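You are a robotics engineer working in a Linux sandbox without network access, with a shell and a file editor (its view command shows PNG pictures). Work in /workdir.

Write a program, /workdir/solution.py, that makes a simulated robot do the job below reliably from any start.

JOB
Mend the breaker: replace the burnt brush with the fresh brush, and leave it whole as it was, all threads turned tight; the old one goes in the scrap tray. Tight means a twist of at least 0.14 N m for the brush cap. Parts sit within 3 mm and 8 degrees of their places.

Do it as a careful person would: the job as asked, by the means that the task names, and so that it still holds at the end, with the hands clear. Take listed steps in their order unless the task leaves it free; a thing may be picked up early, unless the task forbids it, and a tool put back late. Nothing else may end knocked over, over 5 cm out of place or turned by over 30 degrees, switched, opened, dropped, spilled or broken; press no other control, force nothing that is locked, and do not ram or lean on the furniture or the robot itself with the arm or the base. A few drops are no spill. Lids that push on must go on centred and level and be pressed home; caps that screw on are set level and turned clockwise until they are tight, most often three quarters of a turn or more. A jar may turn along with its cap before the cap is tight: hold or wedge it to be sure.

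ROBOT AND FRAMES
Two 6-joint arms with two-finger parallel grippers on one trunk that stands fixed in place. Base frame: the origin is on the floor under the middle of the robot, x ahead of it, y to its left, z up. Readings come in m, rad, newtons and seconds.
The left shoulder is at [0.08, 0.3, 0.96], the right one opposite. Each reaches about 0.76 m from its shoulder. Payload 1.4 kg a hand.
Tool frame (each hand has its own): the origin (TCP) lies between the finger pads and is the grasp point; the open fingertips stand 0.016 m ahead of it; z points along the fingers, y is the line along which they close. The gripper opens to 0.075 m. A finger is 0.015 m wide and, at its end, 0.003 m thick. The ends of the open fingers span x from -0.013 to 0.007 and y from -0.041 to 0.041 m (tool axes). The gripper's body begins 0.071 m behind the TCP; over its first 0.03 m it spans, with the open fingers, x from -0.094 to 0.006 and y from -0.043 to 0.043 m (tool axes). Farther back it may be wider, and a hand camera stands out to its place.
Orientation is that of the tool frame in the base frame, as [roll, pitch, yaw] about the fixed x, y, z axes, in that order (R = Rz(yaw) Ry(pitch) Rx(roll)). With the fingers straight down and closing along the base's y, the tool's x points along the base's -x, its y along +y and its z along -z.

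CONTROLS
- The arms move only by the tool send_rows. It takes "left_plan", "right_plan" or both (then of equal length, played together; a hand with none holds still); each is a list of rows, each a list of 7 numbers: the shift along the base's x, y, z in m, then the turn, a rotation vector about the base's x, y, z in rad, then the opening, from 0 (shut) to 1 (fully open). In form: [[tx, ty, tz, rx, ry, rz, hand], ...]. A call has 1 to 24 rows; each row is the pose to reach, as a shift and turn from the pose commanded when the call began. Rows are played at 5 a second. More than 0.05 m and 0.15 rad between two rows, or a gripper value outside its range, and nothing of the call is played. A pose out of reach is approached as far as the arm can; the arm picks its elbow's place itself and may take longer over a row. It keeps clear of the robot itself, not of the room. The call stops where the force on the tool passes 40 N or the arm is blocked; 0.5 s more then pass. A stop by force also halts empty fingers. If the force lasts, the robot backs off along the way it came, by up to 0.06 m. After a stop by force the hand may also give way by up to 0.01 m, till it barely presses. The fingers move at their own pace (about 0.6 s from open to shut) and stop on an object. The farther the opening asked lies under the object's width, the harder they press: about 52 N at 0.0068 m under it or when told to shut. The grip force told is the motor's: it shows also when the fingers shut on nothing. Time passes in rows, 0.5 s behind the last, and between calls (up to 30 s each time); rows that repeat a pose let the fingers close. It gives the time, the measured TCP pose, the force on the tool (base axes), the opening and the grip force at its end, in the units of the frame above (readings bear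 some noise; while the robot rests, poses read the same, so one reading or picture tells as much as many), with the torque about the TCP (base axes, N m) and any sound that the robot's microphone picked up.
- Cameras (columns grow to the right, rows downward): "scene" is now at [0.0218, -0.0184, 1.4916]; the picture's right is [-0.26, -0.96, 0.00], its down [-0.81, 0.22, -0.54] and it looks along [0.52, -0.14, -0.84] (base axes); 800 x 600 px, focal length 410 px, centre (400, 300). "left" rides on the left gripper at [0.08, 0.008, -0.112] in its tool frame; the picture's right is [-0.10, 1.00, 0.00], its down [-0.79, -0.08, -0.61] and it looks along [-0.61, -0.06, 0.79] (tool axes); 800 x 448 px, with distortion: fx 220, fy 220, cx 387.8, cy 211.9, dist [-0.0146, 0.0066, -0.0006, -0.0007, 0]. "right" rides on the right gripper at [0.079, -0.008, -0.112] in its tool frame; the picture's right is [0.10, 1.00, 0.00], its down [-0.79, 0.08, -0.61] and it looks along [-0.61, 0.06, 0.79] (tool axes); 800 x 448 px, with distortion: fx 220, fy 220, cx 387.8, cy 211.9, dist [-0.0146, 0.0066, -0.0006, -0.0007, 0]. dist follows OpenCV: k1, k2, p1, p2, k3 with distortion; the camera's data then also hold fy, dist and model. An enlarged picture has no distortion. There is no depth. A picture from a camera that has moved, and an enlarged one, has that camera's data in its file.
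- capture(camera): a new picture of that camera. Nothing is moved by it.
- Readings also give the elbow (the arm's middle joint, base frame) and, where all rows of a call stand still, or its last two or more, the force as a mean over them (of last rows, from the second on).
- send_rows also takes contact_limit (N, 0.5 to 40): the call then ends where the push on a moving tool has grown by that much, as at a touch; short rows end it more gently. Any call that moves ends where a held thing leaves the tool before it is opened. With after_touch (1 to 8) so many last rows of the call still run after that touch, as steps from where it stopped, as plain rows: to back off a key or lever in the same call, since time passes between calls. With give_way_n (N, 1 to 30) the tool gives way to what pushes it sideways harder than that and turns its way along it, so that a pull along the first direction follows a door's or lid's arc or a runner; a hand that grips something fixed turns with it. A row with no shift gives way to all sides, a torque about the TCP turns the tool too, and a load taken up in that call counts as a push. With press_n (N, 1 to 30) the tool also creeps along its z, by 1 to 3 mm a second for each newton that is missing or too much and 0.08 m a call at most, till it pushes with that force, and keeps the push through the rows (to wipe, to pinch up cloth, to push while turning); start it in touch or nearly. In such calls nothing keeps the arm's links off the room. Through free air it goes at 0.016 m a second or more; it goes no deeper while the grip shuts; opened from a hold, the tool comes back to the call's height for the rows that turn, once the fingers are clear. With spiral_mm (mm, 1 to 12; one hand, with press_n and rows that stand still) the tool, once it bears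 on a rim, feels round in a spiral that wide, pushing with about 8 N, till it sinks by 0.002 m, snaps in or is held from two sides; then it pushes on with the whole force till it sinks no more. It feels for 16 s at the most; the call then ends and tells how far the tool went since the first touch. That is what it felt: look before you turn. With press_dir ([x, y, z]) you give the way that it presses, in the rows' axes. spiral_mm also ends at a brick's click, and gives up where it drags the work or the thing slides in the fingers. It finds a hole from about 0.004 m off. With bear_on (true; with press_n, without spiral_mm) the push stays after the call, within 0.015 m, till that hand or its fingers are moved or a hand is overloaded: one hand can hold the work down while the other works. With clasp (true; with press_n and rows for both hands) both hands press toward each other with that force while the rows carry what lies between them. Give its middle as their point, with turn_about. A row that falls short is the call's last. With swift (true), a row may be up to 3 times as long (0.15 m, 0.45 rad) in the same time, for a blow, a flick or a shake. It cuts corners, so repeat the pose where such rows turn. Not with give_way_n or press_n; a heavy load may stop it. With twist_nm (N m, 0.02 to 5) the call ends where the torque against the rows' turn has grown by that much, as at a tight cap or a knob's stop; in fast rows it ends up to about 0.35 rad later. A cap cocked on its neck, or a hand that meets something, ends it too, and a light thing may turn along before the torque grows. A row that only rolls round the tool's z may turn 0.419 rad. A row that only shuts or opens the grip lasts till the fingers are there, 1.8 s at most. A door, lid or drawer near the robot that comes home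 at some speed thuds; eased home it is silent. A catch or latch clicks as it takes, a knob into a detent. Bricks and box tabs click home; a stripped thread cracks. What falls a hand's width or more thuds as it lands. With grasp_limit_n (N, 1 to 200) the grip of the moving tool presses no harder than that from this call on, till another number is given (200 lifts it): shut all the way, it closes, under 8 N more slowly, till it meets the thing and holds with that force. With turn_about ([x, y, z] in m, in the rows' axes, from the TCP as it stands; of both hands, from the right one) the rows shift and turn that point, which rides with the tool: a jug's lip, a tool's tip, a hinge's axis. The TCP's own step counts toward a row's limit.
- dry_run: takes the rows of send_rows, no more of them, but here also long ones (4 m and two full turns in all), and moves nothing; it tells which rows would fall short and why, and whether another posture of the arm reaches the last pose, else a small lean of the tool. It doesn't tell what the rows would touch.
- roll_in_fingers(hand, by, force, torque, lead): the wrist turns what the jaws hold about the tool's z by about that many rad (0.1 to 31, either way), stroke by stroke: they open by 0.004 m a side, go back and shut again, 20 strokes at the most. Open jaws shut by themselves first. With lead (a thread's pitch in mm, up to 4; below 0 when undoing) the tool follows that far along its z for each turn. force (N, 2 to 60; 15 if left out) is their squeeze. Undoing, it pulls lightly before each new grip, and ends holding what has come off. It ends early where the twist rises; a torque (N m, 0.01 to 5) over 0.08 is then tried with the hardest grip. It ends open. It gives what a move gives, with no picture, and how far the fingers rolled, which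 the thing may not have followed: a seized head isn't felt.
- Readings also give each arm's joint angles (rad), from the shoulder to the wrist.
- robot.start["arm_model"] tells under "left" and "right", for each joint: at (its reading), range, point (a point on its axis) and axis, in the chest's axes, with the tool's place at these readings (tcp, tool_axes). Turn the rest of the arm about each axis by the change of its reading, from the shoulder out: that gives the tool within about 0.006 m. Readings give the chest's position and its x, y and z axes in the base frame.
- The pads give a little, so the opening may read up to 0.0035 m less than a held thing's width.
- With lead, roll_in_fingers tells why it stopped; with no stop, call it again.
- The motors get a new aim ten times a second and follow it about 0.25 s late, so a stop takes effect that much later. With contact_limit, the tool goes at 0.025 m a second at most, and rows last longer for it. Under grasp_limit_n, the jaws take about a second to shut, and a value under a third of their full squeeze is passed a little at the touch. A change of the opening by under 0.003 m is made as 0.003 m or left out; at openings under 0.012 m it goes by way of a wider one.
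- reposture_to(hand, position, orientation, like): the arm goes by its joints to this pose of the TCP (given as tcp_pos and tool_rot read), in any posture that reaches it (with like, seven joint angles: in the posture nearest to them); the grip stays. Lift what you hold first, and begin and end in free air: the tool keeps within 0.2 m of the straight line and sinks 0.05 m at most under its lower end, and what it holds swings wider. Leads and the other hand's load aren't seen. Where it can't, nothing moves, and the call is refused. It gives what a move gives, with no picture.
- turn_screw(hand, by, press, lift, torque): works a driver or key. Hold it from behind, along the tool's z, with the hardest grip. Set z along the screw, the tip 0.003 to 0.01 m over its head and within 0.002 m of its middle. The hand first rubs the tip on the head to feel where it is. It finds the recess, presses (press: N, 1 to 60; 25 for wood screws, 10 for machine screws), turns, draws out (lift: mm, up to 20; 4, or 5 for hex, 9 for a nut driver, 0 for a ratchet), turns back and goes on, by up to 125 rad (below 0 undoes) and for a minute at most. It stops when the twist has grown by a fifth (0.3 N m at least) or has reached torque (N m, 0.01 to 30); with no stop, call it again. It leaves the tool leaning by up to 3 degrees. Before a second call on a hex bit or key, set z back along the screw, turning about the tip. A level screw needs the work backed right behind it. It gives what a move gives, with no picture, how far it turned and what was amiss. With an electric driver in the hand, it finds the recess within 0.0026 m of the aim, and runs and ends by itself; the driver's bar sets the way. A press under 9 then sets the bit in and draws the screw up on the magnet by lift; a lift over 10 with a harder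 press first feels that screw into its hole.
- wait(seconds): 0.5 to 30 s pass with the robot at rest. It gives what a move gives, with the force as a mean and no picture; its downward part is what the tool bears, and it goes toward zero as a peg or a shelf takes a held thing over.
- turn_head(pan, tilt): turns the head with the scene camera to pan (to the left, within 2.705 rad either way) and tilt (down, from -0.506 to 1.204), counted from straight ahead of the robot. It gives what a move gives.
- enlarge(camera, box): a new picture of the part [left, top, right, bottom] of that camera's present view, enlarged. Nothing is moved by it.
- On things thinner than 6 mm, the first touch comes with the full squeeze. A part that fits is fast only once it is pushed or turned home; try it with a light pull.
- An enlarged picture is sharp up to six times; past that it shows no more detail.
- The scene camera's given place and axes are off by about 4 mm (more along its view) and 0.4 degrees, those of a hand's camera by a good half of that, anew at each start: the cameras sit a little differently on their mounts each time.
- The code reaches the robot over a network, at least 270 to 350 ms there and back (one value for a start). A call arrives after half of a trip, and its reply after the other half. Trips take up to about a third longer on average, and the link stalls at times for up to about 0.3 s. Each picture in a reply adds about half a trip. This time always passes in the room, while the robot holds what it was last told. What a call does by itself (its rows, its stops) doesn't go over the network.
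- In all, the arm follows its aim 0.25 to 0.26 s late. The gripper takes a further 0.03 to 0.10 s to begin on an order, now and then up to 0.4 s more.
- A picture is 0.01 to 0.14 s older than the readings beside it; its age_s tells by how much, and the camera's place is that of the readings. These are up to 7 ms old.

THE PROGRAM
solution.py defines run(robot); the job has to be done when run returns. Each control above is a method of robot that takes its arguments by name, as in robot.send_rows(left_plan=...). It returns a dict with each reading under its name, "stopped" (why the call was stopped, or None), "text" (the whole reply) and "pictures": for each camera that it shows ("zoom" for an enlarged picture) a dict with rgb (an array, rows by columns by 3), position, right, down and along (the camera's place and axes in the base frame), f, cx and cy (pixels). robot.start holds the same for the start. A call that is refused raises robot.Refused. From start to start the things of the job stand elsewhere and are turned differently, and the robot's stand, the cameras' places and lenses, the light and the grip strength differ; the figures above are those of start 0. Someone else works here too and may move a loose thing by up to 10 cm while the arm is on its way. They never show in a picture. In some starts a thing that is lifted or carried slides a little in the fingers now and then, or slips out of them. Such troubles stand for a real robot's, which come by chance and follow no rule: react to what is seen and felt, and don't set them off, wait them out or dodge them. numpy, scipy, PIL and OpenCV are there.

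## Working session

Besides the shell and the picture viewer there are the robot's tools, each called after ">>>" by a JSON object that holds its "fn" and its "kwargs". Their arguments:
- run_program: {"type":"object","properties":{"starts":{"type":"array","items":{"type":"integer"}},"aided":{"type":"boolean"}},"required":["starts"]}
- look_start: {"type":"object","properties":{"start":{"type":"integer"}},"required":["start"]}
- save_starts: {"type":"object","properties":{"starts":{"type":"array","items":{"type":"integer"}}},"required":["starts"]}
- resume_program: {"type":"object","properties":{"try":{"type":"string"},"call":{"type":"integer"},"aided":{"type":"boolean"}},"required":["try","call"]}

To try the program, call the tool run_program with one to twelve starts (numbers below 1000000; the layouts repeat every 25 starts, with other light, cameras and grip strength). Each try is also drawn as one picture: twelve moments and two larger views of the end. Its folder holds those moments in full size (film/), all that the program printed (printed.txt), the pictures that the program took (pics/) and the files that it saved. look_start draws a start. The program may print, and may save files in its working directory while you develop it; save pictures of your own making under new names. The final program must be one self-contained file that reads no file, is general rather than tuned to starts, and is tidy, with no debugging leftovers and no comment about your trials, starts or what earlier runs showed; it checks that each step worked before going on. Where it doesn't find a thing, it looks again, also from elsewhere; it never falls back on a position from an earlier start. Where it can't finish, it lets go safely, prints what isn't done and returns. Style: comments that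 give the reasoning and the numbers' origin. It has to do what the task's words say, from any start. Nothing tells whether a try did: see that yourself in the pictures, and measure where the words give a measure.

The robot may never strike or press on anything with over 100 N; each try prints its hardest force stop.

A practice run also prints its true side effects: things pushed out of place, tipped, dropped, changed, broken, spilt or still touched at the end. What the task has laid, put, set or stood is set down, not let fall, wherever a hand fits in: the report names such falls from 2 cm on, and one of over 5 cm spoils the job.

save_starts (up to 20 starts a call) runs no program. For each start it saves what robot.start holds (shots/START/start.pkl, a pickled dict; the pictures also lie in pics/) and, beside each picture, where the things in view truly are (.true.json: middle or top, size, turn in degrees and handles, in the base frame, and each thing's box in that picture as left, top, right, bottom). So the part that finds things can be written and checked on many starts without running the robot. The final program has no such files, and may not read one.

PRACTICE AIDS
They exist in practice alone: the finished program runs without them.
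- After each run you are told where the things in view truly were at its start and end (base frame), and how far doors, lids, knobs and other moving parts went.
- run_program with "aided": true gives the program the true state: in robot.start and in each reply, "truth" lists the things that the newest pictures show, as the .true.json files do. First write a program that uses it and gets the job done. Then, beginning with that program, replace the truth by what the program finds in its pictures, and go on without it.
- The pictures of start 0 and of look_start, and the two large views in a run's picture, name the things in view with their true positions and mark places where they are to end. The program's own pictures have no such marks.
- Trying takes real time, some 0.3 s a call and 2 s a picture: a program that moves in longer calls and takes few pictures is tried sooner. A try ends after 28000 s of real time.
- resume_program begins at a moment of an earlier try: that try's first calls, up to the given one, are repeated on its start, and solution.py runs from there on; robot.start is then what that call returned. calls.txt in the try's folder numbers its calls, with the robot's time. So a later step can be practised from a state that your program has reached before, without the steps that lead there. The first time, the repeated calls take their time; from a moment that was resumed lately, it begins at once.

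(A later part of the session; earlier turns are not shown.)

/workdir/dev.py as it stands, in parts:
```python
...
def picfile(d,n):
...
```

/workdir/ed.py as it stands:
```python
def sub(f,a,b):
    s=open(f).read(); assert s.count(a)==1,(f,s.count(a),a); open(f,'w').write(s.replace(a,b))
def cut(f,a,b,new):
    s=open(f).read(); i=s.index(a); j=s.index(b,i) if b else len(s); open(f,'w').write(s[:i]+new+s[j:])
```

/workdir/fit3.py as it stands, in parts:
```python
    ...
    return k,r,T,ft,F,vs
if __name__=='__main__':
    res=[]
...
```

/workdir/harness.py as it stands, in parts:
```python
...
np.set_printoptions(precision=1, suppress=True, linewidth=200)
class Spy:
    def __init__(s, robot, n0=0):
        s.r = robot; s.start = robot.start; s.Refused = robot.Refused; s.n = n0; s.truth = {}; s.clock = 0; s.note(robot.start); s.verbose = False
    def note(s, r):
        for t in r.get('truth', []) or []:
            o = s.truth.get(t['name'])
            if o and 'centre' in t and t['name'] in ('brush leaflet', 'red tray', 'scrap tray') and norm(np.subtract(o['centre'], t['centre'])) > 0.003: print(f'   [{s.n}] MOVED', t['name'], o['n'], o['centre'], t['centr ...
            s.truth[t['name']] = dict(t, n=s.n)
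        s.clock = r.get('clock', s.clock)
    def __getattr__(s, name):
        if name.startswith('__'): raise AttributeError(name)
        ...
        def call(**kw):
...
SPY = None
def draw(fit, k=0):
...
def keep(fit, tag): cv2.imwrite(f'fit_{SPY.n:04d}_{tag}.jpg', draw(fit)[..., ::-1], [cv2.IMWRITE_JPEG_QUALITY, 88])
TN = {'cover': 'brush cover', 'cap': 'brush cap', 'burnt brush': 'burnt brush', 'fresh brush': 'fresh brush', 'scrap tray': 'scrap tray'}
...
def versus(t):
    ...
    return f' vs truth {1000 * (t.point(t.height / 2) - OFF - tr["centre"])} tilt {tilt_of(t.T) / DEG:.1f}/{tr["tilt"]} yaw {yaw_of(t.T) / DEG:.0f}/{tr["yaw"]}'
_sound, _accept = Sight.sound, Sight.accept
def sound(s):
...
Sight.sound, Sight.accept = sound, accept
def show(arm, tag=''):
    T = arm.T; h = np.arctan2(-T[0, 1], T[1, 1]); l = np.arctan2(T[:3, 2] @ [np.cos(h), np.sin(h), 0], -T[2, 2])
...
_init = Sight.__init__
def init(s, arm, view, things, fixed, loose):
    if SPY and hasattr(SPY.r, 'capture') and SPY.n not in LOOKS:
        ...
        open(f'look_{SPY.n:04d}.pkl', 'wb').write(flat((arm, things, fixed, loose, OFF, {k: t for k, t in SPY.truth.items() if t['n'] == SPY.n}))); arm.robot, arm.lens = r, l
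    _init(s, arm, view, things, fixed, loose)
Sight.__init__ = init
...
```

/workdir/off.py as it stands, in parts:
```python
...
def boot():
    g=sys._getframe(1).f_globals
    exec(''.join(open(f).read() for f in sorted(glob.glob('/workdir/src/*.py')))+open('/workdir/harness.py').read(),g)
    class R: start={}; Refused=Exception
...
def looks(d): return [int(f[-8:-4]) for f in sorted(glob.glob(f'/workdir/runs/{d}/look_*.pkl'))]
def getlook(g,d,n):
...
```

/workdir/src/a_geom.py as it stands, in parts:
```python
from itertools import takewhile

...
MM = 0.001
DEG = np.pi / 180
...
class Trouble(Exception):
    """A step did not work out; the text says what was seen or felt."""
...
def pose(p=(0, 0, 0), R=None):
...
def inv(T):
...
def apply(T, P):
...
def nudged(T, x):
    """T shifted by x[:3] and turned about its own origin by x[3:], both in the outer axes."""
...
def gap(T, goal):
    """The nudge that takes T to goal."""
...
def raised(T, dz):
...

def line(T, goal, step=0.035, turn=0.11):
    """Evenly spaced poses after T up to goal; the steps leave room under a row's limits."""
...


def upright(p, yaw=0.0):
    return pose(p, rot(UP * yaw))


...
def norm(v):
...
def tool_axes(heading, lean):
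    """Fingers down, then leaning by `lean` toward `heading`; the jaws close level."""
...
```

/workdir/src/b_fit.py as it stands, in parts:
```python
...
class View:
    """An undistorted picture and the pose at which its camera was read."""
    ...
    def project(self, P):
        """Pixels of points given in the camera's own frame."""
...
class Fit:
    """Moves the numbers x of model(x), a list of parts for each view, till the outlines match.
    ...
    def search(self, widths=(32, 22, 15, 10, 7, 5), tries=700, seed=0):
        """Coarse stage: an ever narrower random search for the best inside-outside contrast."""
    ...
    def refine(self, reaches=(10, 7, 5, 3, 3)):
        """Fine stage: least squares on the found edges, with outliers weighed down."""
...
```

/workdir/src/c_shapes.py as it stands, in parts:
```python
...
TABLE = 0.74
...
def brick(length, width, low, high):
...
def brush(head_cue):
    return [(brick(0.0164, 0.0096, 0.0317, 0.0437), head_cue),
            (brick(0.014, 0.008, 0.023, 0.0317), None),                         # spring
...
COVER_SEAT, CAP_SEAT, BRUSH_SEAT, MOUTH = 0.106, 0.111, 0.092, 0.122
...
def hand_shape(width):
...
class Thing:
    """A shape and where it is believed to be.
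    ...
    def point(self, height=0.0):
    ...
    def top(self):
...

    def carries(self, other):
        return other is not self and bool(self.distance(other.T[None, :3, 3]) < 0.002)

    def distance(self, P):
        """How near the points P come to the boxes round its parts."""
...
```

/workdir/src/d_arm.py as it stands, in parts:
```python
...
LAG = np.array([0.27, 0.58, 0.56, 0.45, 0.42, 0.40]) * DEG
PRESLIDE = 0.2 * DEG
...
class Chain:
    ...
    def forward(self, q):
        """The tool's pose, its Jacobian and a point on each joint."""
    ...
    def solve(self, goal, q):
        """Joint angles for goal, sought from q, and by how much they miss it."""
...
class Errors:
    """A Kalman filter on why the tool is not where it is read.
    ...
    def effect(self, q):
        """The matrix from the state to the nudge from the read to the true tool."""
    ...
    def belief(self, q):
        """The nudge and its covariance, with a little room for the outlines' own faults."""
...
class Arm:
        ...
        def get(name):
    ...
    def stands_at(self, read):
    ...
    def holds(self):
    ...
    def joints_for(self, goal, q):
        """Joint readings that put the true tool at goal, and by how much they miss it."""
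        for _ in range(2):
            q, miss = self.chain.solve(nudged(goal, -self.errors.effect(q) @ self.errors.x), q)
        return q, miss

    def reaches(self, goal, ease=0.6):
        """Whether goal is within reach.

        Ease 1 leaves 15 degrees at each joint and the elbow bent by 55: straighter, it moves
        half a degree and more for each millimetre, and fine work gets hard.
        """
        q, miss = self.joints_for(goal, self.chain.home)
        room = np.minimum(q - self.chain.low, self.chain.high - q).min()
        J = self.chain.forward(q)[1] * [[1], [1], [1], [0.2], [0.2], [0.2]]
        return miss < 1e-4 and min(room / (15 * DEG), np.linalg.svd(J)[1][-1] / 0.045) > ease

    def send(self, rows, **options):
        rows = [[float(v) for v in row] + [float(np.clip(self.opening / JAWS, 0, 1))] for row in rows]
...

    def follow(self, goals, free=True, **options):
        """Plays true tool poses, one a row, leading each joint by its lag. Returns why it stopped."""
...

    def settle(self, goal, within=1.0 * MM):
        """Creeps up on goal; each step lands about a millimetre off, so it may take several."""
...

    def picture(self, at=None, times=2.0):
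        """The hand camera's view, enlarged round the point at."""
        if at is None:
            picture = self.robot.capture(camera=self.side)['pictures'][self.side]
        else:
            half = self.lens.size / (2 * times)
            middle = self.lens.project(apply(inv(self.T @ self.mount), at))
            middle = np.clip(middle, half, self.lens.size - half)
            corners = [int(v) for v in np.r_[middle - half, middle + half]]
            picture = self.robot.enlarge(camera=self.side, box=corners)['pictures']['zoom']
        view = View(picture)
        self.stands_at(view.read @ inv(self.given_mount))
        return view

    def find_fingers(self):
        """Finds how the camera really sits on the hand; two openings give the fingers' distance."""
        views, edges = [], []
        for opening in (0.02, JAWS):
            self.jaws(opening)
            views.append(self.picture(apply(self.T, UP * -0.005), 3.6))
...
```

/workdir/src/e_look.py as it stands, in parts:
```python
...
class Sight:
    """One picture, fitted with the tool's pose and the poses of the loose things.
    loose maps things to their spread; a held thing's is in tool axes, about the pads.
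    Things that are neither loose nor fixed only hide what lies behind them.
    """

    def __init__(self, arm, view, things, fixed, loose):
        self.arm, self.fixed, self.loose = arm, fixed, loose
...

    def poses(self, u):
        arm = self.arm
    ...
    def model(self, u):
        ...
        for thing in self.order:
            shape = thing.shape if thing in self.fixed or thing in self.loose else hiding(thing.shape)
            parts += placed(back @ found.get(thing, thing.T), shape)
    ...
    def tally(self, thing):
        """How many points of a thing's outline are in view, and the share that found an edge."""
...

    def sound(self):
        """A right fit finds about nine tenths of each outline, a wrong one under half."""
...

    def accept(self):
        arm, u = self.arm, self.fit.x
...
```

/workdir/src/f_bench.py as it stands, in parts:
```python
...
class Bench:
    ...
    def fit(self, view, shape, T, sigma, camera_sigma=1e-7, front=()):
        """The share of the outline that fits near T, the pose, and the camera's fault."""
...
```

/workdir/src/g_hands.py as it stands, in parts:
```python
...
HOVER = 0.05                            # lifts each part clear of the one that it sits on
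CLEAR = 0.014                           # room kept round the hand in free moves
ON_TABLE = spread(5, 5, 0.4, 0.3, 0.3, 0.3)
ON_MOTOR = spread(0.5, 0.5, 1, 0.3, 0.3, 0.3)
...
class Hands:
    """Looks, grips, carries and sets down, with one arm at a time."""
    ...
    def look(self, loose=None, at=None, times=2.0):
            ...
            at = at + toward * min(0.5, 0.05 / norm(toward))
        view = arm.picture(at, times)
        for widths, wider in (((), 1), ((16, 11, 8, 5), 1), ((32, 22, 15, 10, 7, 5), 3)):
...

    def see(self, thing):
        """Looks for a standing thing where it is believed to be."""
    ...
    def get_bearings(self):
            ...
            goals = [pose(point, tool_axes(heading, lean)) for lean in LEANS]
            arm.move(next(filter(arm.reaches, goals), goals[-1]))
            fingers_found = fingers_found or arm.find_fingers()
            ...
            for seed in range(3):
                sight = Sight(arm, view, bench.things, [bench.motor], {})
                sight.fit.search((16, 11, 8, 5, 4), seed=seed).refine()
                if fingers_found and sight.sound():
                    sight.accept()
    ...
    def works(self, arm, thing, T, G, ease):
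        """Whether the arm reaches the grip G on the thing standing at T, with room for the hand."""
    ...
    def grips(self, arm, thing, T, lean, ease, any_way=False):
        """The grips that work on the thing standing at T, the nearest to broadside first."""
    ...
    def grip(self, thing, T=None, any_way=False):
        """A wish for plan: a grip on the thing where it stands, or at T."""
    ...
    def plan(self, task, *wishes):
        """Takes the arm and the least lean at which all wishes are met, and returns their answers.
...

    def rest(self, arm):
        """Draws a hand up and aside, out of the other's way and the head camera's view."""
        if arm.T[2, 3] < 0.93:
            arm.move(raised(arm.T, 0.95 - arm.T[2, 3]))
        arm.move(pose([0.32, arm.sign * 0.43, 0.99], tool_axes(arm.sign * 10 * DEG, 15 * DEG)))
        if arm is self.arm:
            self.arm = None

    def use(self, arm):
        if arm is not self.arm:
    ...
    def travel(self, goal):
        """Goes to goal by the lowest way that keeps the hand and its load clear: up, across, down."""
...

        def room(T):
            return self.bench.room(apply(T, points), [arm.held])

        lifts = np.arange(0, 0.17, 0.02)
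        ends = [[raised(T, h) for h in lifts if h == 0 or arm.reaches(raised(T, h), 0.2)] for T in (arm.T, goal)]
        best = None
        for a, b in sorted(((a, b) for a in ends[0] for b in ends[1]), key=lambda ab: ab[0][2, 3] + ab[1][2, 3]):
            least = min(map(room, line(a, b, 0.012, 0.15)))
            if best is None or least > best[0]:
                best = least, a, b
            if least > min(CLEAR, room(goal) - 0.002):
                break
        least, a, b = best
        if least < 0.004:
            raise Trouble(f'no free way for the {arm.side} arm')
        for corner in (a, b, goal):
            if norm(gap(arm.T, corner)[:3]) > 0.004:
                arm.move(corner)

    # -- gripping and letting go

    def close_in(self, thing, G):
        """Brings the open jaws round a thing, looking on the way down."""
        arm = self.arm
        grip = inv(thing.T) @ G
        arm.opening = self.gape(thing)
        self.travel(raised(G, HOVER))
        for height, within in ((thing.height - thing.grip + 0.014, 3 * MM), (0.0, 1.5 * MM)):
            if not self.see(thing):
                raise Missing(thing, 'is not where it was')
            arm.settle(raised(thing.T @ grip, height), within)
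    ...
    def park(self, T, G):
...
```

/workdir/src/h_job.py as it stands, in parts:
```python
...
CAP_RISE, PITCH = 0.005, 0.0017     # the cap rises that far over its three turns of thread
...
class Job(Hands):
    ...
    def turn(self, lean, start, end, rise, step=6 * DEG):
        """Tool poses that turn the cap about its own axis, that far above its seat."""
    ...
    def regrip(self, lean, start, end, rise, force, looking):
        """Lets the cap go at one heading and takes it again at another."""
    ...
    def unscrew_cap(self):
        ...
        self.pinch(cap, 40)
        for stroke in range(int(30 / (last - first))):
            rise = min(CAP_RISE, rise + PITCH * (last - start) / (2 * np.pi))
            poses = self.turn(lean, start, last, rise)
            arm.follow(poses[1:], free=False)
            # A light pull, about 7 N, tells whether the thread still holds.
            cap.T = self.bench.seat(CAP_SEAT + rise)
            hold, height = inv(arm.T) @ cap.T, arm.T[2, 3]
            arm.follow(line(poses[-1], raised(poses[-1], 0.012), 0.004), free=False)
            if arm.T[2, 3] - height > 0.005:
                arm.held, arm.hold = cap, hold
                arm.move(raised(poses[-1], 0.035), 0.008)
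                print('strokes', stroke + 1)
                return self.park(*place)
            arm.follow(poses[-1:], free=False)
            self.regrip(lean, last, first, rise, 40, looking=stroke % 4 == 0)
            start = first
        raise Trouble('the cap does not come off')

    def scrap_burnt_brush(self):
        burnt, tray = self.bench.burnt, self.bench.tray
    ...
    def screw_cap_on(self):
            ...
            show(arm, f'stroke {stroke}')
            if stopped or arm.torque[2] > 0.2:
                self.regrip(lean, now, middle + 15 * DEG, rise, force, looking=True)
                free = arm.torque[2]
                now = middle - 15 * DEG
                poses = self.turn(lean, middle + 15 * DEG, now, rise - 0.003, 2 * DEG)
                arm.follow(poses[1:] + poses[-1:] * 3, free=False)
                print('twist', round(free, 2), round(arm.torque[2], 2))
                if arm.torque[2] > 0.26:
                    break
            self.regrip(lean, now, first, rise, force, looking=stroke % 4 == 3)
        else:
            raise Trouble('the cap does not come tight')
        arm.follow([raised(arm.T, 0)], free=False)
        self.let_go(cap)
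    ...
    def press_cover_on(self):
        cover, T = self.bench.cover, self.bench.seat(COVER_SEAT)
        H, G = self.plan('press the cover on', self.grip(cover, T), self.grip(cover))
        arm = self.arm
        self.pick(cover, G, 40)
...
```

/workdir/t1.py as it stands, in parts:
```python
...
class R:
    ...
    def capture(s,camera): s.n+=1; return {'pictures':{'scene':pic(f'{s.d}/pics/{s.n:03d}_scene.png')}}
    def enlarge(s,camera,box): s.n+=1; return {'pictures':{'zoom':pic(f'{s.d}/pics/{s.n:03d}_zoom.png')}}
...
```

```bash
cd /workdir; python3 - <<'E'
from ed import *
cut('src/a_geom.py','def line(T, goal','def upright','''def line(T, goal, step):
    """Evenly spaced poses after T up to goal; a turn counts as 3 mm a degree."""
    d = gap(T, goal)
    n = int(np.ceil(max(stride(d) / step, 1e-9)))
    return [nudged(T, d * (i + 1) / n) for i in range(n)]


def stride(d):
    return max(norm(d[:3]), norm(d[3:]) * 0.3)


def eased(length, step):
    """Shares of a way, one a row, that start and end softly: an abrupt stop leaves the arm ringing."""
    n = int(np.ceil(max(1.5 * length / step, np.sqrt(length / 0.003), 1e-9)))
    t = np.arange(1, n + 1) / n
    return t * t * (3 - 2 * t)


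''')
sub('src/a_geom.py','a turn counts as 3 mm a degree."""','a turn counts as in a row\'s limits."""')
cut('src/d_arm.py','    def follow(self','    def settle','''    def play(self, path, free=True, **options):
        """Plays joint angles, one set a row, leading each joint by its lag. Returns why it stopped."""
        for k in range(0, len(path), 24):
            last, lead, rows = self.q, np.clip(self.lag, -LAG, LAG), []
            aim = self.chain.forward(self.q + self.lag)[0]
            for q in path[k:k + 24]:
                lead += (LAG * np.sign(q - last) - lead) * (1 - np.exp(-abs(q - last) / PRESLIDE))
                rows.append(gap(aim, self.chain.forward(q + lead)[0]))
                last = q
            # A push can leave the aim far from the tool, so the first row may need some before it.
            extra = int(stride(rows[0]) / 0.042)
            if extra:
                self.send([rows[0] * (i + 1) / (extra + 1) for i in range(extra)])
                rows = [gap(nudged(aim, rows[0] * extra / (extra + 1)), nudged(aim, row)) for row in rows]
            self.lag = last + lead - self.q
            stopped = self.send(rows, **options)
            if stopped:
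                # The robot takes its aim back along the rows, to where the tool has got.
                way = np.linspace(np.r_[[np.zeros(6)], rows][:-1], rows, 10).reshape(-1, 6)
                along = (way - gap(aim, self.read)) @ (rows[-1] * [1, 1, 1, 0.003, 0.003, 0.003])
                aim = nudged(aim, way[abs(along).argmin()])
                self.lag = (self.chain.solve(aim, self.q)[0] - self.q) * ('measured' not in stopped)
                return stopped
            if free:
                self.lag = (self.lag + lead) / 2    # what is left over is made up by the next move
        return None

    def follow(self, goals, **options):
        """Plays true tool poses, one a row."""
        path = [self.q]
        for goal in goals:
            q, miss = self.joints_for(goal, path[-1])
            if miss > 2 * MM:
                raise Trouble(f'the {self.side} arm is at the end of its reach')
            path.append(q)
        return self.play(path[1:], **options)

    def move(self, goal, step=0.03):
        """A straight move through free air."""
        d = gap(self.T, goal)
        self.unhindered(self.follow([nudged(self.T, d * t) for t in eased(stride(d), step)]))

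    def arc(self, q, to):
        """The true tool poses of a move that turns all joints evenly."""
        path = np.linspace(q, to, 2 + int(abs(to - q).max() / (2.5 * DEG)))
        return [nudged(self.chain.forward(q)[0], self.errors.effect(q) @ self.errors.x) for q in path]

    def swing(self, to):
        """Turns all joints evenly; unlike a straight line, this stays within reach."""
        poses = self.arc(self.q, to)
        length = max(stride(gap(a, b)) for a, b in zip(poses, poses[1:])) * (len(poses) - 1)
        self.unhindered(self.play([self.q + (to - self.q) * t for t in eased(length, 0.03)]))

    def unhindered(self, stopped):
        if stopped:
            raise Trouble(f'the {self.side} arm {stopped}')

''')
cut('src/d_arm.py','    def picture(self','    def find_fingers','''    def picture(self, at=None, times=2.0):
        """The hand camera's view, enlarged round the point at, once the arm has come to rest."""
        for _ in range(4):
            if at is None:
                picture = self.robot.capture(camera=self.side)['pictures'][self.side]
            else:
                half = self.lens.size / (2 * times)
                middle = self.lens.project(apply(inv(self.T @ self.mount), at))
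                middle = np.clip(middle, half, self.lens.size - half)
                corners = [int(v) for v in np.r_[middle - half, middle + half]]
                picture = self.robot.enlarge(camera=self.side, box=corners)['pictures']['zoom']
            view, before = View(picture), self.read
            self.stands_at(view.read @ inv(self.given_mount))
            print('   crept', round(1000 * stride(gap(before, self.read)), 2))
            if stride(gap(before, self.read)) < 1.0 * MM:
                break
        return view

''')
E
grep -n "held thing" -r runs/*/printed.txt | head; grep -n "line(" src/*.py; grep -h -A3 -B3 unsound runs/026_start8/printed.txt runs/026_start3/printed.txt| cut -c1-230
```

```text
runs/008_start0/printed.txt:26:  STOP stopped in row 2 (left hand): the held thing left the tool; the commanded pose is now the measured one
runs/008_start0/printed.txt:27:  NOTE ['stopped in row 2 (left hand): the held thing left the tool; the commanded pose is now the measured one']
runs/008_start0/printed.txt:67:  STOP stopped in row 3 (left hand): the held thing left the tool; the commanded pose is now the measured one
runs/008_start0/printed.txt:68:  NOTE ['stopped in row 3 (left hand): the held thing left the tool; the commanded pose is now the measured one']
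runs/008_start0/printed.txt:84:  STOP stopped in row 3 (left hand): the held thing left the tool; the commanded pose is now the measured one
runs/008_start0/printed.txt:85:  NOTE ['stopped in row 3 (left hand): the held thing left the tool; the commanded pose is now the measured one']
src/a_geom.py:67:def line(T, goal, step):
src/b_fit.py:151:        lines = [Outline(v, p, step) for v, p in zip(self.views, parts)]
src/g_hands.py:178:            least = min(map(room, line(a, b, 0.012, 0.15)))
src/g_hands.py:220:        arm.follow(line(start, raised(start, 0.036), 0.004), free=False)
src/g_hands.py:245:            if not arm.follow(line(arm.T, raised(self.over(G, T), height), 0.004), free=False, contact_limit=6):
src/g_hands.py:275:            arm.follow(line(arm.T, raised(self.over(G, T), rim + 0.006), 0.005), free=False)
src/g_hands.py:284:            arm.follow(line(arm.T, raised(self.over(G, T), HOVER), 0.01), free=False)
src/h_job.py:61:            arm.follow(line(poses[-1], raised(poses[-1], 0.012), 0.004), free=False)
src/h_job.py:137:            arm.follow(line(raised(home, 0.007 - depth), raised(home, -depth), 0.002), free=False)
src/h_job.py:141:        arm.follow(line(raised(home, -depth), home, 0.01), free=False)
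   [123] look left d=[-0.1  0.3 -0.1][ 0.  -0.1 -0. ] [('motor', 343, 0.83), ('cap', 103, 0.95)] cap moved [ 0.1  0.1 -0.2][ 0.1 -0.1 -0. ] vs truth [0.1 0.1 0.6] tilt 0.1/0 yaw -81/-139.0
   [125] look left d=[-0.   0.3 -0.2][-0. -0. -0.] [('motor', 260, 0.63), ('cap', 102, 0.94)] cap moved [ 0.  -0.4 -0.3][0. 0. 0.] vs truth [ 0.1 -0.3  0.3] tilt 0.1/0 yaw -81/-139.0
strokes 10
   [135] unsound [('motor', 205, 0.81), ('cap', 98, 0.42)]
   [135] unsound [('motor', 205, 0.81), ('cap', 98, 0.42)]
   [135] look left d=[ 0.9 -1.1 -0.6][-0.  -0.1 -0.1] [('motor', 205, 0.81), ('cap', 102, 0.85)] cap moved [-1.6  0.1  3.8][ 0.  -0.4 -0.3] vs truth [ 0.  -1.6  0.4] tilt 1.6/2 yaw 159/-139.0
   [137] NOTE ["stopped in row 13 (left hand): the force on the tool changed by as much as was asked; the commanded pose now lies on the row's line, as far along as the tool got"]
   [138] NOTE ["stopped in row 2 (left hand): the force on the tool changed by as much as was asked; the commanded pose now lies on the row's line, as far along as the tool got"]
--
plan fit the fresh brush left 40 1.0
   [165] look left d=[-0.2 -0.6  0.1][0.  0.1 0. ] [('motor', 233, 0.63), ('fresh brush', 58, 0.98), ('block', 62, 1.0)] fresh brush moved [ 1.5 -0.3  0.1][-0.   0.   0.4] vs truth [ 0.9 -0.4 -0.1] tilt 0.0/0 yaw 100/-81.0 block m
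   [167] look left d=[ 0.4  1.  -0.3][-0.  -0.  -0.1] [('motor', 267, 0.65), ('fresh brush', 62, 0.97), ('block', 94, 0.67)] fresh brush moved [-0.8  0.4  0.1][-0.   0.  -0.2] vs truth [ 0.2 -0.   0. ] tilt 0.0/0 yaw 99/-81.0 bloc
   [173] unsound [('motor', 231, 0.6), ('fresh brush', 39, 0.87), ('block', 89, 0.49)]
   [173] unsound [('motor', 231, 0.6), ('fresh brush', 39, 0.87), ('block', 89, 0.49)]
   [173] unsound [('motor', 230, 0.6), ('fresh brush', 39, 0.95), ('block', 72, 0.38)]
   [177] look left d=[-1.1  0.  -1.1][ 0.1  0.1 -0.1] [('motor', 342, 0.85), ('fresh brush', 74, 0.89)] fresh brush moved [-0.5  0.9 -0.5][ 0.4 -0.7 -0.3] vs truth [ 0.7 -0.3 -0.6] tilt 1.0/1 yaw 99/-82.0
   [179] look left d=[-0.  -0.   0.1][ 0.   0.  -0.1] [('motor', 316, 0.82), ('fresh brush', 74, 0.96)] fresh brush moved [-0.4 -0.1  0.1][-0.3  0.5 -0. ] vs truth [ 0.7  0.3 -0.6] tilt 0.7/2 yaw 99/-81.0
   lowered [ 0.5 -0.6  1. ] [0.4 0.4 1.2]
--
plan press the cover on left 15 1.0
   [305] look left d=[-0.1  0.2 -0.7][ 0. -0.  0.] [('motor', 111, 0.73), ('cover', 76, 1.0)] cover moved [2.4 0.6 0.2][-0.  0.  0.] vs truth [-0.5 -0.4  0.2] tilt 0.0/0 yaw -81/-81.0
   [307] look left d=[0.3 0.2 0. ][ 0.  -0.1  0. ] [('motor', 109, 0.62), ('cover', 78, 1.0)] cover moved [-0.5  0.2  0.2][-0.  0. -0.] vs truth [-1.  -0.1  0.4] tilt 0.0/0 yaw -81/-81.0
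   [311] unsound [('motor', 78, 0.35), ('cover', 42, 1.0)]
   [311] unsound [('motor', 78, 0.35), ('cover', 42, 1.0)]
   [311] unsound [('motor', 78, 0.35), ('cover', 43, 1.0)]
   [316] look left d=[-0.1 -0.1 -0.3][-0.   0.1  0. ] [('motor', 360, 0.89), ('cover', 117, 0.96)] cover moved [-0.5  0.4  0.1][0. 0. 0.] vs truth [-0.5 -0.2  0.4] tilt 0.3/0 yaw -81/-81.0
   [319] look left d=[-0.1 -0.6  0.4][-0.   0.1 -0. ] [('motor', 267, 0.8), ('cover', 117, 0.99)] cover moved [ 0.  -0.5  0.4][ 0.1 -0.5 -0. ] vs truth [-0.1  0.1  0.9] tilt 0.7/0 yaw -80/-81.0
   lowered [0.4 0.  0.6] [-2.5  1.5  1.8]
--
   [20] look left d=[0.1 0.1 0.1][ 0.1 -0.   0. ] [('motor', 282, 0.94), ('cover', 99, 1.0)] cover moved [-0.1 -0.1  0.2][-0.  0.  0.] vs truth [-0.4 -0.   0.5] tilt 0.0/0 yaw -81/-81.0
   [24] look left d=[ 0.1 -0.2  0.2][-0.  -0.   0.1] [('motor', 288, 0.88), ('cover', 73, 1.0)] cover moved [-0.1  0.1  0.2][ 0. -0.  0.] vs truth [-0.5  0.   0.7] tilt 0.0/0 yaw -81/-81.0
   [25] NOTE ['heard: pop']
   [29] unsound [('motor', 246, 0.48), ('cover', 116, 0.99)]
   [29] look left d=[-1.   3.8 -1.3][0.2 0.2 0. ] [('motor', 250, 0.78), ('cover', 116, 0.99)] cover moved [-1.   3.9 -1.5][0.6 0.3 0. ] vs truth [-0.9  0.6 -0.1] tilt 0.4/0 yaw -151/-151.0
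   [31] NOTE ["stopped in row 13 (left hand): the force on the tool changed by as much as was asked; the commanded pose now lies on the row's line, as far along as the tool got"]
=== checkpoint take_cover_off at call 34 t=45
--
   [114] look left d=[ 0.3 -0.5 -0.3][ 0.1  0.  -0.1] [('motor', 329, 0.78), ('cap', 101, 0.98)] cap moved [ 0.   0.1 -0.4][ 0.1 -0.1  0. ] vs truth [-0.   0.1  0.5] tilt 0.1/0 yaw -81/-139.0
   [116] look left d=[-0.2  0.6 -0. ][-0.1  0.   0. ] [('motor', 273, 0.71), ('cap', 100, 0.93)] cap moved [ 0.  -0.6  0.5][ 0.1 -0.  -0. ] vs truth [ 0.  -0.5  0.9] tilt 0.1/0 yaw -81/-139.0
strokes 10
   [125] unsound [('motor', 59, 0.73), ('cap', 98, 0.17)]
   [125] look left d=[ 0.6 -0.1  0.6][ 0.1 -0.1 -0. ] [('motor', 51, 0.84), ('cap', 98, 0.92)] cap moved [4.2 1.7 5.4][ 1.2 -0.9 -0.2] vs truth [ 0.3  1.3 -0.3] tilt 1.8/2 yaw -101/-39.0
   [127] NOTE ["stopped in row 13 (left hand): the force on the tool changed by as much as was asked; the commanded pose now lies on the row's line, as far along as the tool got"]
   [128] NOTE ["stopped in row 2 (left hand): the force on the tool changed by as much as was asked; the commanded pose now lies on the row's line, as far along as the tool got"]
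```

```bash
cd /workdir; sed -n '18,30p;62,70p' runs/008_start0/printed.txt | cut -c1-220; python3 sheet.py tmp.png 2 800 runs/026_start8/fit_0173_bad.jpg runs/026_start8/fit_0167_ok.jpg runs/026_start8/fit_0311_bad.jpg runs/026_start3/fit_0125_ok.jpg
```

```text
turn 40 t=253.4 p=[394.8  53.8 876.2] rot=[ 4.5  -9.44 38.96] F=[-1.5  3.2 -2.7] T=[-0.6  -0.31 -0.03] w=32.9 ff=35.9
    [0.393, 0.055, 0.869] -92.0 0
  look err [-7.4  -9.95  9.17] [-4.1  -4.97  2.95] share 0.52 n 188
  servo gap [-0.1  -0.65 -5.17] [2.57 0.02 0.38]
  look err [ -7.79 -10.03   8.49] [-4.98 -4.99  3.02] share 0.50 n 173
  servo gap [ 2.29 -0.57  0.61] [ 0.42 -0.21  0.12]
  look err [ -7.64 -10.49   7.26] [-4.39 -5.02  3.01] share 0.51 n 190
  servo gap [-0.76  0.99  0.54] [-0.57 -0.08 -0.31]
  STOP stopped in row 2 (left hand): the held thing left the tool; the commanded pose is now the measured one
  NOTE ['stopped in row 2 (left hand): the held thing left the tool; the commanded pose is now the measured one']
gripped t=270.4 p=[391.76  53.51 874.86] rot=[ -6.88  -7.61 -79.24] F=[ 0.3 -0.4 -0.2] T=[-0.01 -0.03  0.04] w=32.9 ff=35.8
turn -60 t=273.3 p=[392.95  52.5  873.2 ] rot=[ -3.65  -6.15 -60.18] F=[ 2.3  0.2 -2.7] T=[-0.06  0.21 -0.07] w=32.9 ff=35.8
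    [0.393, 0.055, 0.869] -72.0 0
gripped t=324.7 p=[391.05  54.62 873.84] rot=[ -6.97  -7.82 -79.82] F=[-1.7  1.  -0.1] T=[-0.05 -0.07  0.01] w=42.9 ff=36.0
turn -60 t=327.5 p=[394.75  50.9  869.8 ] rot=[ -2.59  -5.64 -68.84] F=[-5.7  2.7 -3.4] T=[ 0.12 -0.45 -1.3 ] w=42.8 ff=35.2
    [0.393, 0.055, 0.87] 148.0 0
turn -40 t=329.9 p=[400.9  46.4 870. ] rot=[ -1.09  -8.44 -43.64] F=[ 0.8  0.3 -2.3] T=[-0.01 -0.01 -0.39] w=39.3 ff=34.3
    [0.393, 0.055, 0.87] 148.0 0
  STOP stopped in row 3 (left hand): the held thing left the tool; the commanded pose is now the measured one
  NOTE ['stopped in row 3 (left hand): the held thing left the tool; the commanded pose is now the measured one']
turn -20 t=333.0 p=[419.2   43.15 871.5 ] rot=[ -0.95 -12.44 -19.86] F=[0.  0.1 0.2] T=[ 0.   -0.02  0.04] w=0.0 ff=39.8
    [0.393, 0.055, 0.87] 131.0 0
```

View /workdir/tmp.png

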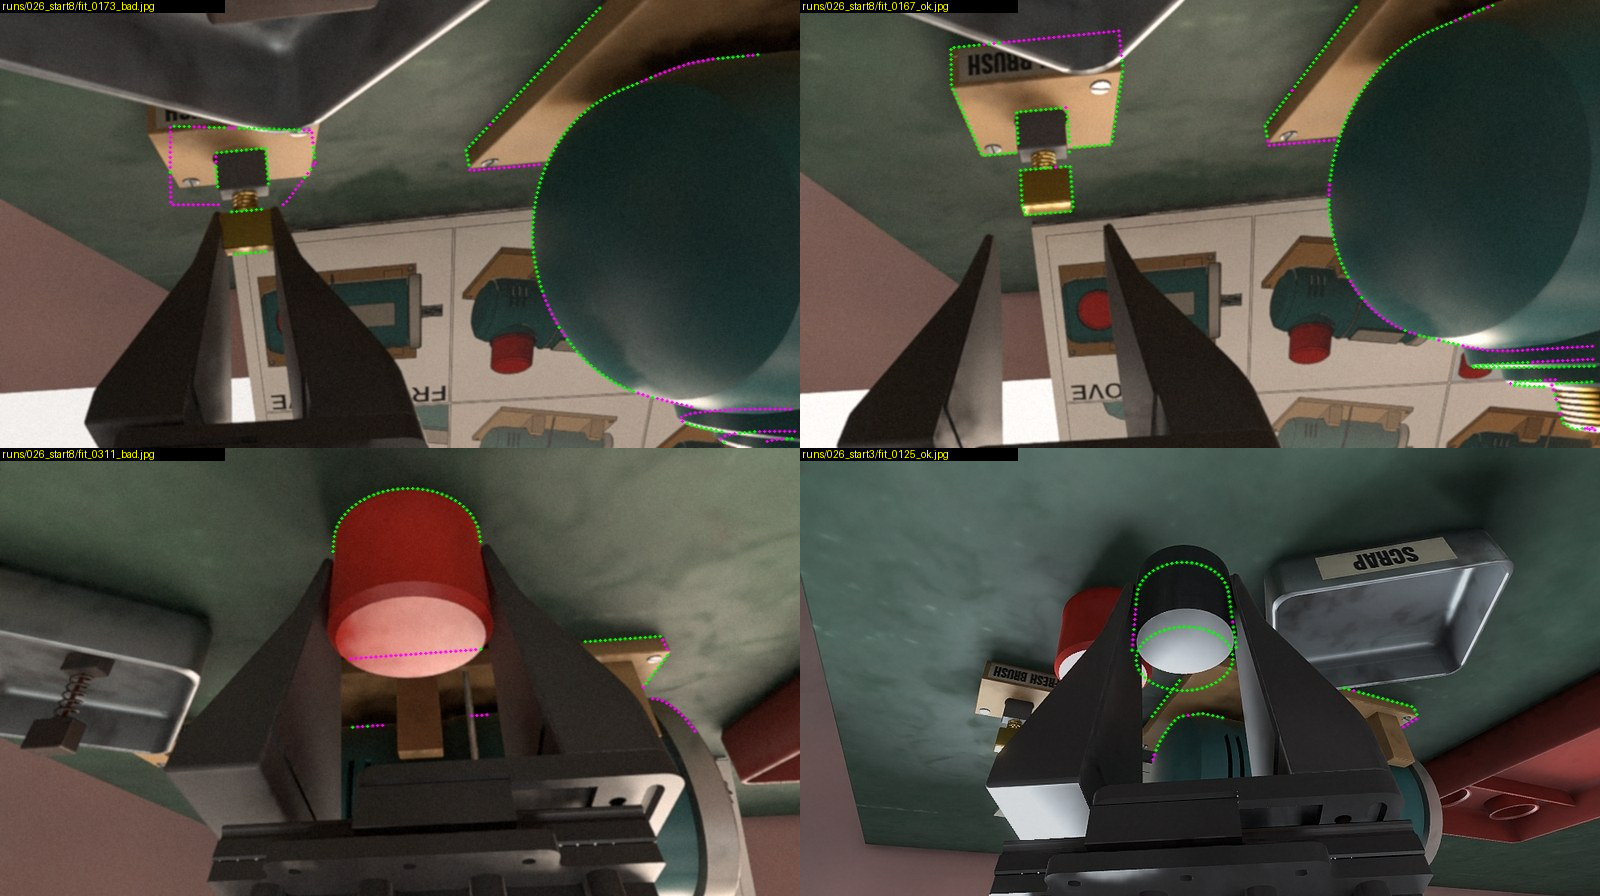

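```bash
cd /workdir; python3 - <<'E'
from ed import *
cut('src/e_look.py','    def __init__','    def poses','''    def __init__(self, arm, view, things, motor, loose, shaken=0.0):
        self.arm, self.motor, self.loose = arm, motor, loose
        self.mean, cov = arm.errors.belief(arm.q)
        self.root = np.linalg.cholesky(cov + np.diag(Errors.REST * shaken) ** 2)
        self.hand = Thing('hand', hand_shape(arm.width), arm.T)
        others = sorted((t for t in things if t is not arm.held), key=self.depth)
        self.order = [t for t in (arm.held, self.hand) if t] + others
        self.owner = np.concatenate([[k] * len(t.shape) for k, t in enumerate(self.order)])
        self.fit = Fit([view], self.model, np.ones(6 + 6 * len(loose)))

    def depth(self, thing):
        """Sorts things so that each comes before those that it can hide."""
        motor = self.motor
        eye, middle = apply(inv(motor.T), [(self.arm.T @ self.arm.mount)[:3, 3], thing.point()])[:, :2]
        edge = np.clip(middle, motor.corners[0, :2], motor.corners[-1, :2])
        behind_motor = (eye - edge) @ (middle - edge) < 0
        return 1 if thing is motor else 2 * behind_motor, norm(middle - eye) - 2 * thing.top()

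''')
sub('src/e_look.py','''    Things that are neither loose nor fixed only hide what lies behind them.''','''    The motor is the landmark; all other things only hide what lies behind them.''')
sub('src/e_look.py','thing in self.fixed or thing in self.loose','thing is self.motor or thing in self.loose')
cut('src/e_look.py','    def sound','    def accept','''    def quality(self):
        """The poorest share among the outlines: about 0.9 for a right fit, under 0.5 for a wrong one.

        From low beside it the motor shows little but its dark side, so then it counts for less.
        """
        count, share = self.tally(self.motor)
        shares = [share if count >= 10 else 0.0 for count, share in map(self.tally, self.loose)]
        aside = self.loose and not self.motor.carries(self.hand, 0.08)
        return min(shares + [share + 0.25 + 20 / (count + 1) if aside else share * (count > 60)])

''')
sub('src/c_shapes.py','''    def carries(self, other):
        return other is not self and bool(self.distance(other.T[None, :3, 3]) < 0.002)
''','''    def carries(self, other):
        return other is not self and bool(self.distance(other.T[None, :3, 3]) < 0.002)
''')
sub('src/e_look.py',"aside = self.loose and not self.motor.carries(self.hand, 0.08)","aside = self.loose and norm((self.arm.T[:3, 3] - self.motor.point())[:2]) > 0.05")
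sub('src/c_shapes.py',"""    return [(brick(0.0164, 0.0096, 0.0317, 0.0437), head_cue),""","""    return [(brick(0.0164, 0.0096, 0.0437, 0.0437), 'glossy'),
            (brick(0.0164, 0.0096, 0.0317, 0.0437), head_cue),""")
cut('src/g_hands.py','        view = arm.picture(at, times)','    def see(','''        for _ in range(2):
            view, sights = arm.picture(at, times), []
            # Each attempt allows for more: the arm being off, then the things.
            for widths, shaken, wider in (((), 0, 1), (NEAR, 0, 1), (FAR, 4, 1), (FAR, 1, 3)):
                doubts = {thing: sigma * wider for thing, sigma in loose.items()}
                sights.append(Sight(arm, view, bench.things, bench.motor, doubts, shaken))
                sights[-1].fit.search(np.array(widths) * times / 2).refine()
                if sights[-1].quality() > 0.78:
                    break
            best = sights[int(np.argmax([s.quality() - 0.03 * k for k, s in enumerate(sights)]))]
            if best.quality() > 0.6:
                best.accept()
                return True
        return False

''')
sub('src/g_hands.py','ON_TABLE = ','NEAR, FAR = (16, 11, 8, 5), (32, 22, 15, 10, 7, 5)      # search widths in pixels\nON_TABLE = ')
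sub('src/g_hands.py','''Sight(arm, view, bench.things, [bench.motor], {})
                sight.fit.search((16, 11, 8, 5, 4), seed=seed).refine()
                if fingers_found and sight.sound():''','''Sight(arm, view, bench.things, bench.motor, {})
                sight.fit.search(NEAR + (4,), seed=seed).refine()
                if fingers_found and sight.quality() > 0.62:''')
sub('src/g_hands.py','''            arm.move(next(filter(arm.reaches, goals), goals[-1]))''','''            self.travel(next(filter(arm.reaches, goals), goals[-1]))''')
cut('src/g_hands.py','    def rest(','    def use(','''    def rest(self, arm):
        """Draws a hand up and aside, out of the other's way and the head camera's view."""
        self.arm = arm
        self.travel(pose([0.32, arm.sign * 0.43, 0.99], tool_axes(arm.sign * 10 * DEG, 15 * DEG)))
        self.arm = None

''')
cut('src/g_hands.py','        def room(T):','    # -- gripping','''        def room(T):
            P = apply(T, points)
            return min(self.bench.room(P, [arm.held]), P[:, 2].min() - TABLE - CLUTTER)

        def column(T, q):
            for lift in np.arange(0, 0.17, 0.02):
                q, miss = arm.joints_for(raised(T, lift), q)
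                if lift and (miss > 1e-4 or arm.ease(q) < 0.2):
                    return
                yield lift, q

        ways = sorted(product(column(arm.T, arm.q), column(goal, arm.chain.home)),
                      key=lambda way: way[0][0] + way[1][0])
        best, enough = (-np.inf,), min(CLEAR, room(goal) - 0.002)
        for (lift, start), (_, end) in ways:
            least = min(map(room, arm.arc(start, end)))
            if least > best[0]:
                best = least, lift, end
            if least > enough:
                break
        least, lift, end = best
        if least < 0.004:
            raise Trouble(f'no free way for the {arm.side} arm')
        if lift:
            arm.move(raised(arm.T, lift))
        arm.swing(end)
        if norm(gap(arm.T, goal)[:3]) > 0.008:
            arm.move(goal)

''')
sub('src/g_hands.py','CLEAR = 0.014 ','CLUTTER = 0.034                         # free moves pass over the red parts tray, wherever it stands\nCLEAR = 0.014 ')
sub('src/a_geom.py','import takewhile','import product, takewhile')
cut('src/d_arm.py','    def reaches(','    def send','''    def ease(self, q):
        """How far a posture is from the arm's limits.

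        Ease 1 leaves 15 degrees at each joint and the elbow bent by 55: straighter, it moves
        half a degree and more for each millimetre, and fine work gets hard.
        """
        room = np.minimum(q - self.chain.low, self.chain.high - q).min()
        J = self.chain.forward(q)[1] * [[1], [1], [1], [0.2], [0.2], [0.2]]
        return min(room / (15 * DEG), np.linalg.svd(J)[1][-1] / 0.045)

    def reaches(self, goal, ease=0.6):
        q, miss = self.joints_for(goal, self.chain.home)
        return miss < 1e-4 and self.ease(q) > ease

''')
# cap: keep the hold from the pinch
cut('src/h_job.py','        for stroke in range(int(30 / (last - first))):','    def scrap_burnt','''        for stroke in range(int(30 / (last - first))):
            hold = inv(arm.T) @ cap.T
            rise = min(CAP_RISE, rise + PITCH * (last - start) / (2 * np.pi))
            poses = self.turn(lean, start, last, rise)
            arm.follow(poses[1:], free=False)
            # A light pull, about 7 N, tells whether the thread still holds.
            arm.follow(line(poses[-1], raised(poses[-1], 0.014), 0.004), free=False)
            print('   pull', round(1000 * ((arm.T @ hold)[2, 3] - TABLE - CAP_SEAT), 1))
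            if (arm.T @ hold)[2, 3] > TABLE + CAP_SEAT + CAP_RISE + 0.005:
                arm.held, arm.hold = cap, hold
                arm.move(raised(poses[-1], 0.035), 0.008)
                print('strokes', stroke + 1)
                return self.park(*place)
            arm.follow(poses[-1:], free=False)
            self.regrip(lean, last, first, rise, 40, looking=stroke % 4 == 0)
            start = first
        raise Trouble('the cap does not come off')

''')
cut('src/h_job.py','            if stopped or arm.torque[2] > 0.2:','            self.regrip(lean, now, first','''            if stopped or arm.torque[2] > 0.2:
                twists = []
                while len(twists) < 3 and min(twists + [1]) > 0.22:
                    self.regrip(lean, now, middle + 15 * DEG, rise, force, looking=True)
                    free = arm.torque[2]
                    now = middle - 15 * DEG
                    poses = self.turn(lean, middle + 15 * DEG, now, rise - 0.003, 2 * DEG)
                    arm.follow(poses[1:] + poses[-1:] * 3, free=False)
                    twists.append(arm.torque[2])
                    print('twist', round(free, 2), round(arm.torque[2], 2), round(arm.torque @ arm.T[:3, 2], 2), arm.lag / DEG)
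                if min(twists) > 0.22:
                    break
''')
sub('src/h_job.py','''        H, G = self.plan('press the cover on', self.grip(cover, T), self.grip(cover))
''','''
        def as_it_was(arm, lean, ease):
            pairs = ((T @ inv(cover.T) @ G, G) for G in self.grips(arm, cover, cover.T, lean, ease))
            return next((pair for pair in pairs if self.works(arm, cover, T, pair[0], ease)), None)

        (H, G), = self.plan('press the cover on', as_it_was)
''')
s=open('harness.py').read()
i=s.index('_sound, _accept'); j=s.index('def show(')
s=s[:i]+'''_accept = Sight.accept
def tallies(s): return ' '.join(f'{t.name}:{s.tally(t)[0]}/{s.tally(t)[1]:.2f}' for t in [s.motor] + list(s.loose))
LAST = []
def accept(s):
    keep(s.fit, 'ok'); T0 = s.arm.T; P0 = {t: t.T for t in s.loose}; k = LAST.index(s); _accept(s); d = gap(T0, s.arm.T)
    print(f'   [{SPY.n}] look {s.arm.side} q={s.quality():.2f} try {k}/{len(LAST)} d={1000 * d[:3]}{d[3:] / DEG}', tallies(s), *[f'| {t.name} moved {1000 * gap(P0[t], t.T)[:3]}{gap(P0[t], t.T)[3:] / DEG}' + versus(t) for t in s.loose]); LAST.clear()
Sight.accept = accept
_look = Hands.look
def look(s, *a, **k):
    LAST.clear(); ok = _look(s, *a, **k)
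    if not ok: print(f'   [{SPY.n}] LOOK FAILED', [tallies(x) for x in LAST]); keep(max(LAST, key=Sight.quality).fit, 'bad')
    return ok
Hands.look = look
'''+s[j:]
s=s.replace('def init(s, arm, view, things, fixed, loose):','def init(s, arm, view, things, fixed, loose, *more):\n    LAST.append(s)').replace('_init(s, arm, view, things, fixed, loose)','_init(s, arm, view, things, fixed, loose, *more)')
s=s.replace('class Spy:','''say = print
def print(*a, **k):
    if SPY and hasattr(SPY.r, 'capture'):
        with open('log.txt', 'a') as f: say(*a, file=f)
    else: say(*a)
class Spy:''')
open('harness.py','w').write(s)
E
cat > t5.py <<'E'
# replay logged looks
from off import *
boot()
class FakeArm: pass
def replay(d,n,save=None):
    arm,v,things,fixed,loose,off,truth=getlook(globals(),d,n)
    job=Hands.__new__(Hands); job.arm=arm; job.bench=FakeArm(); job.bench.things=things; job.bench.motor=things[0]
    arm.picture=lambda *a,**k: v
    LAST.clear(); got=[]
    Sight.accept=lambda s: (got.append((s,LAST.index(s),s.quality(),tallies(s),draw(s.fit))),_accept(s))
    ok=_look(job,loose)
    errs=[1000*(t.point(t.height/2)-off-truth[TN[t.name]]['centre']) for t in loose if TN.get(t.name) in truth]
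    return ok,(got[0] if ok else (None,9,max(s.quality() for s in LAST),tallies(max(LAST,key=Sight.quality)),draw(max(LAST,key=Sight.quality).fit))),errs,list(loose)
if __name__=='__main__':
    qs=[]
    for d in sys.argv[1:]:
        for n in looks(d):
            if 'zoom' not in picfile(d,n): continue
            ok,(s,k,q,tl,img),errs,loose=replay(d,n); qs.append(q)
            if not ok or k>1 or q<0.72 or any(norm(e)>2.5 for e in errs): print(d,n,ok,k,round(q,2),tl,*errs); cv2.imwrite(f'/tmp/r_{d}_{n}.jpg',img[...,::-1])
    print(len(qs),np.percentile(qs,[0,2,10,50,90])*100)
E
time python3 t5.py 026_start0 026_start3 026_start5 026_start6 > o1.txt & python3 t5.py 026_start7 026_start8 026_start10 026_start11; wait; cat o1.txt
```

```text
026_start7 49 True 0 0.69 motor:256/0.69 cap:104/0.94 [ 0.4 -0.3  0.5]
026_start7 81 True 0 0.7 motor:260/0.70 cap:105/0.93 [ 0.3 -0.3  0.1]
026_start7 113 True 0 0.71 motor:256/0.71 cap:105/0.94 [ 0.3 -0.3  0.8]
026_start7 145 True 0 0.91 motor:126/0.98 cap:103/0.91 [-0.3 -2.4  0.8]
026_start7 192 True 2 0.87 motor:413/0.87 fresh brush:76/1.00 [ 0.6  0.1 -0. ]
026_start7 194 True 2 0.65 motor:383/0.86 fresh brush:74/0.65 [-2.7 -0.6 -5. ]
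026_start7 208 True 3 0.85 motor:447/0.85 fresh brush:76/0.99 [ 0.9 -0.2 -0.8]
026_start7 219 True 3 0.89 motor:446/0.89 fresh brush:77/0.99 [3.6 1.9 0.7]
026_start7 230 True 2 0.61 motor:443/0.87 fresh brush:72/0.61 [ 0.4  0.6 -4.6]
026_start8 29 True 0 0.97 motor:61/0.64 cover:117/0.97 [-2.  -1.5  2.4]
026_start8 57 True 0 0.64 motor:258/0.64 cap:99/0.91 [ 0.2 -0.3  0.2]
026_start8 92 True 0 0.63 motor:259/0.63 cap:103/0.94 [ 0.2 -0.3  0.3]
026_start8 125 True 0 0.63 motor:260/0.63 cap:102/0.94 [ 0.1 -0.3  0.3]
026_start8 135 True 3 0.85 motor:205/0.83 cap:102/0.85 [ 0.  -1.7  0.4]
026_start8 167 True 0 0.67 motor:267/0.64 fresh brush:69/0.97 block:94/0.67 [ 0.2 -0.   0. ]
026_start8 173 False 9 0.51 motor:232/0.66 fresh brush:46/0.85 block:88/0.51 [ 1.2 -1.   0. ]
026_start8 236 True 0 0.61 motor:257/0.61 cap:102/0.93 [ 0.2 -0.4 -0.1]
026_start8 262 True 0 0.62 motor:260/0.62 cap:102/0.94 [ 0.2 -0.4 -0.6]
026_start8 291 True 0 0.69 motor:270/0.69 cap:102/0.91 [ 0.2 -0.4 -0.1]
026_start10 55 True 0 0.64 motor:264/0.64 cap:102/0.95 [ 0.1 -0.3  0.3]
026_start10 86 True 0 0.65 motor:260/0.65 cap:103/0.92 [ 0.2 -0.3 -0. ]
026_start10 118 True 0 0.65 motor:262/0.65 cap:103/0.90 [ 0.1 -0.4 -0.3]
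026_start10 194 True 2 0.78 motor:218/0.82 fresh brush:45/0.78 block:90/1.00 [ 0.2 -0.1  0. ]
026_start10 253 True 0 0.63 motor:259/0.63 cap:105/0.90 [ 0.1 -0.4 -0.1]
026_start10 280 True 0 0.63 motor:257/0.63 cap:105/0.93 [ 0.1 -0.4  0.2]
026_start11 29 True 0 0.96 motor:141/0.84 cover:124/0.96 [ 0.2 -2.1  2.7]
026_start11 52 True 0 0.69 motor:329/0.69 cap:107/1.00 [0.4 0.1 0.5]
026_start11 54 True 0 0.68 motor:245/0.68 cap:106/0.96 [ 0.6 -0.3  0.3]
026_start11 87 True 0 0.69 motor:250/0.69 cap:106/0.97 [ 0.5 -0.3 -0.1]
026_start11 118 True 0 0.7 motor:251/0.70 cap:107/0.95 [ 0.5 -0.3  0.4]
147 [51.1 62.2 68.4 87.6 97.8]
026_start0 28 True 0 0.98 motor:0/0.00 cover:99/0.98 [-1.9  4.2  0.7]
026_start0 51 True 0 0.7 motor:254/0.70 cap:101/0.94 [ 0.2 -0.4  0.9]
026_start0 81 True 0 0.68 motor:253/0.68 cap:102/0.96 [ 0.2 -0.4  0.8]
026_start0 111 True 2 0.78 motor:251/0.78 cap:99/0.96 [ 0.1 -0.3  0.3]
026_start0 127 True 0 0.89 motor:0/0.00 cap:103/0.89 [-3.5 -4.7  4.3]
026_start0 291 True 0 1.0 motor:0/0.00 cover:92/1.00 [-0.8  2.6  0. ]
026_start0 298 True 0 1.0 motor:0/0.00 cover:73/1.00 [-0.7  2.6 -0. ]
026_start3 84 True 0 0.71 motor:271/0.71 cap:100/0.92 [-0.  -0.5  1. ]
026_start3 116 True 0 0.71 motor:273/0.71 cap:100/0.93 [ 0.  -0.5  0.9]
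026_start3 164 True 3 0.86 motor:207/0.81 fresh brush:43/0.86 block:84/1.00 [-0.3  0.1  0.3]
026_start3 205 True 2 0.84 motor:314/0.84 cap:103/0.97 [ 0.1  0.3 -0.1]
026_start3 227 True 0 0.7 motor:272/0.70 cap:102/0.90 [ 0.  -0.6  0.1]
026_start5 55 True 0 0.65 motor:261/0.65 cap:104/0.94 [ 0.4 -0.2  0.2]
026_start5 85 True 0 0.67 motor:260/0.67 cap:103/0.93 [ 0.4 -0.3 -0. ]
026_start5 115 True 0 0.69 motor:259/0.69 cap:101/0.91 [ 0.3 -0.3 -0.4]
026_start6 29 True 0 0.97 motor:148/0.96 cover:118/0.97 [-0.5 -1.7  2.6]
026_start6 143 True 0 0.89 motor:0/0.00 cap:103/0.89 [-1.4 -2.3  2.4]
026_start6 151 True 0 0.66 motor:361/0.91 burnt brush:44/0.66 [0.1 0.  0.3]
026_start6 234 True 2 0.82 motor:281/0.82 cap:102/0.94 [0.  0.7 0.4]
026_start6 258 True 2 0.82 motor:282/0.82 cap:102/0.98 [0.1 0.7 0.7]
026_start6 281 True 2 0.83 motor:285/0.83 cap:102/0.95 [0.  0.7 1. ]
026_start6 327 True 2 0.85 motor:275/0.85 cover:118/0.98 [-0.1  0.3  0.8]
157 [64.8 67.7 73.3 86.5 98.8]
real	0m36.952s
user	0m36.061s
sys	0m0.400s
```

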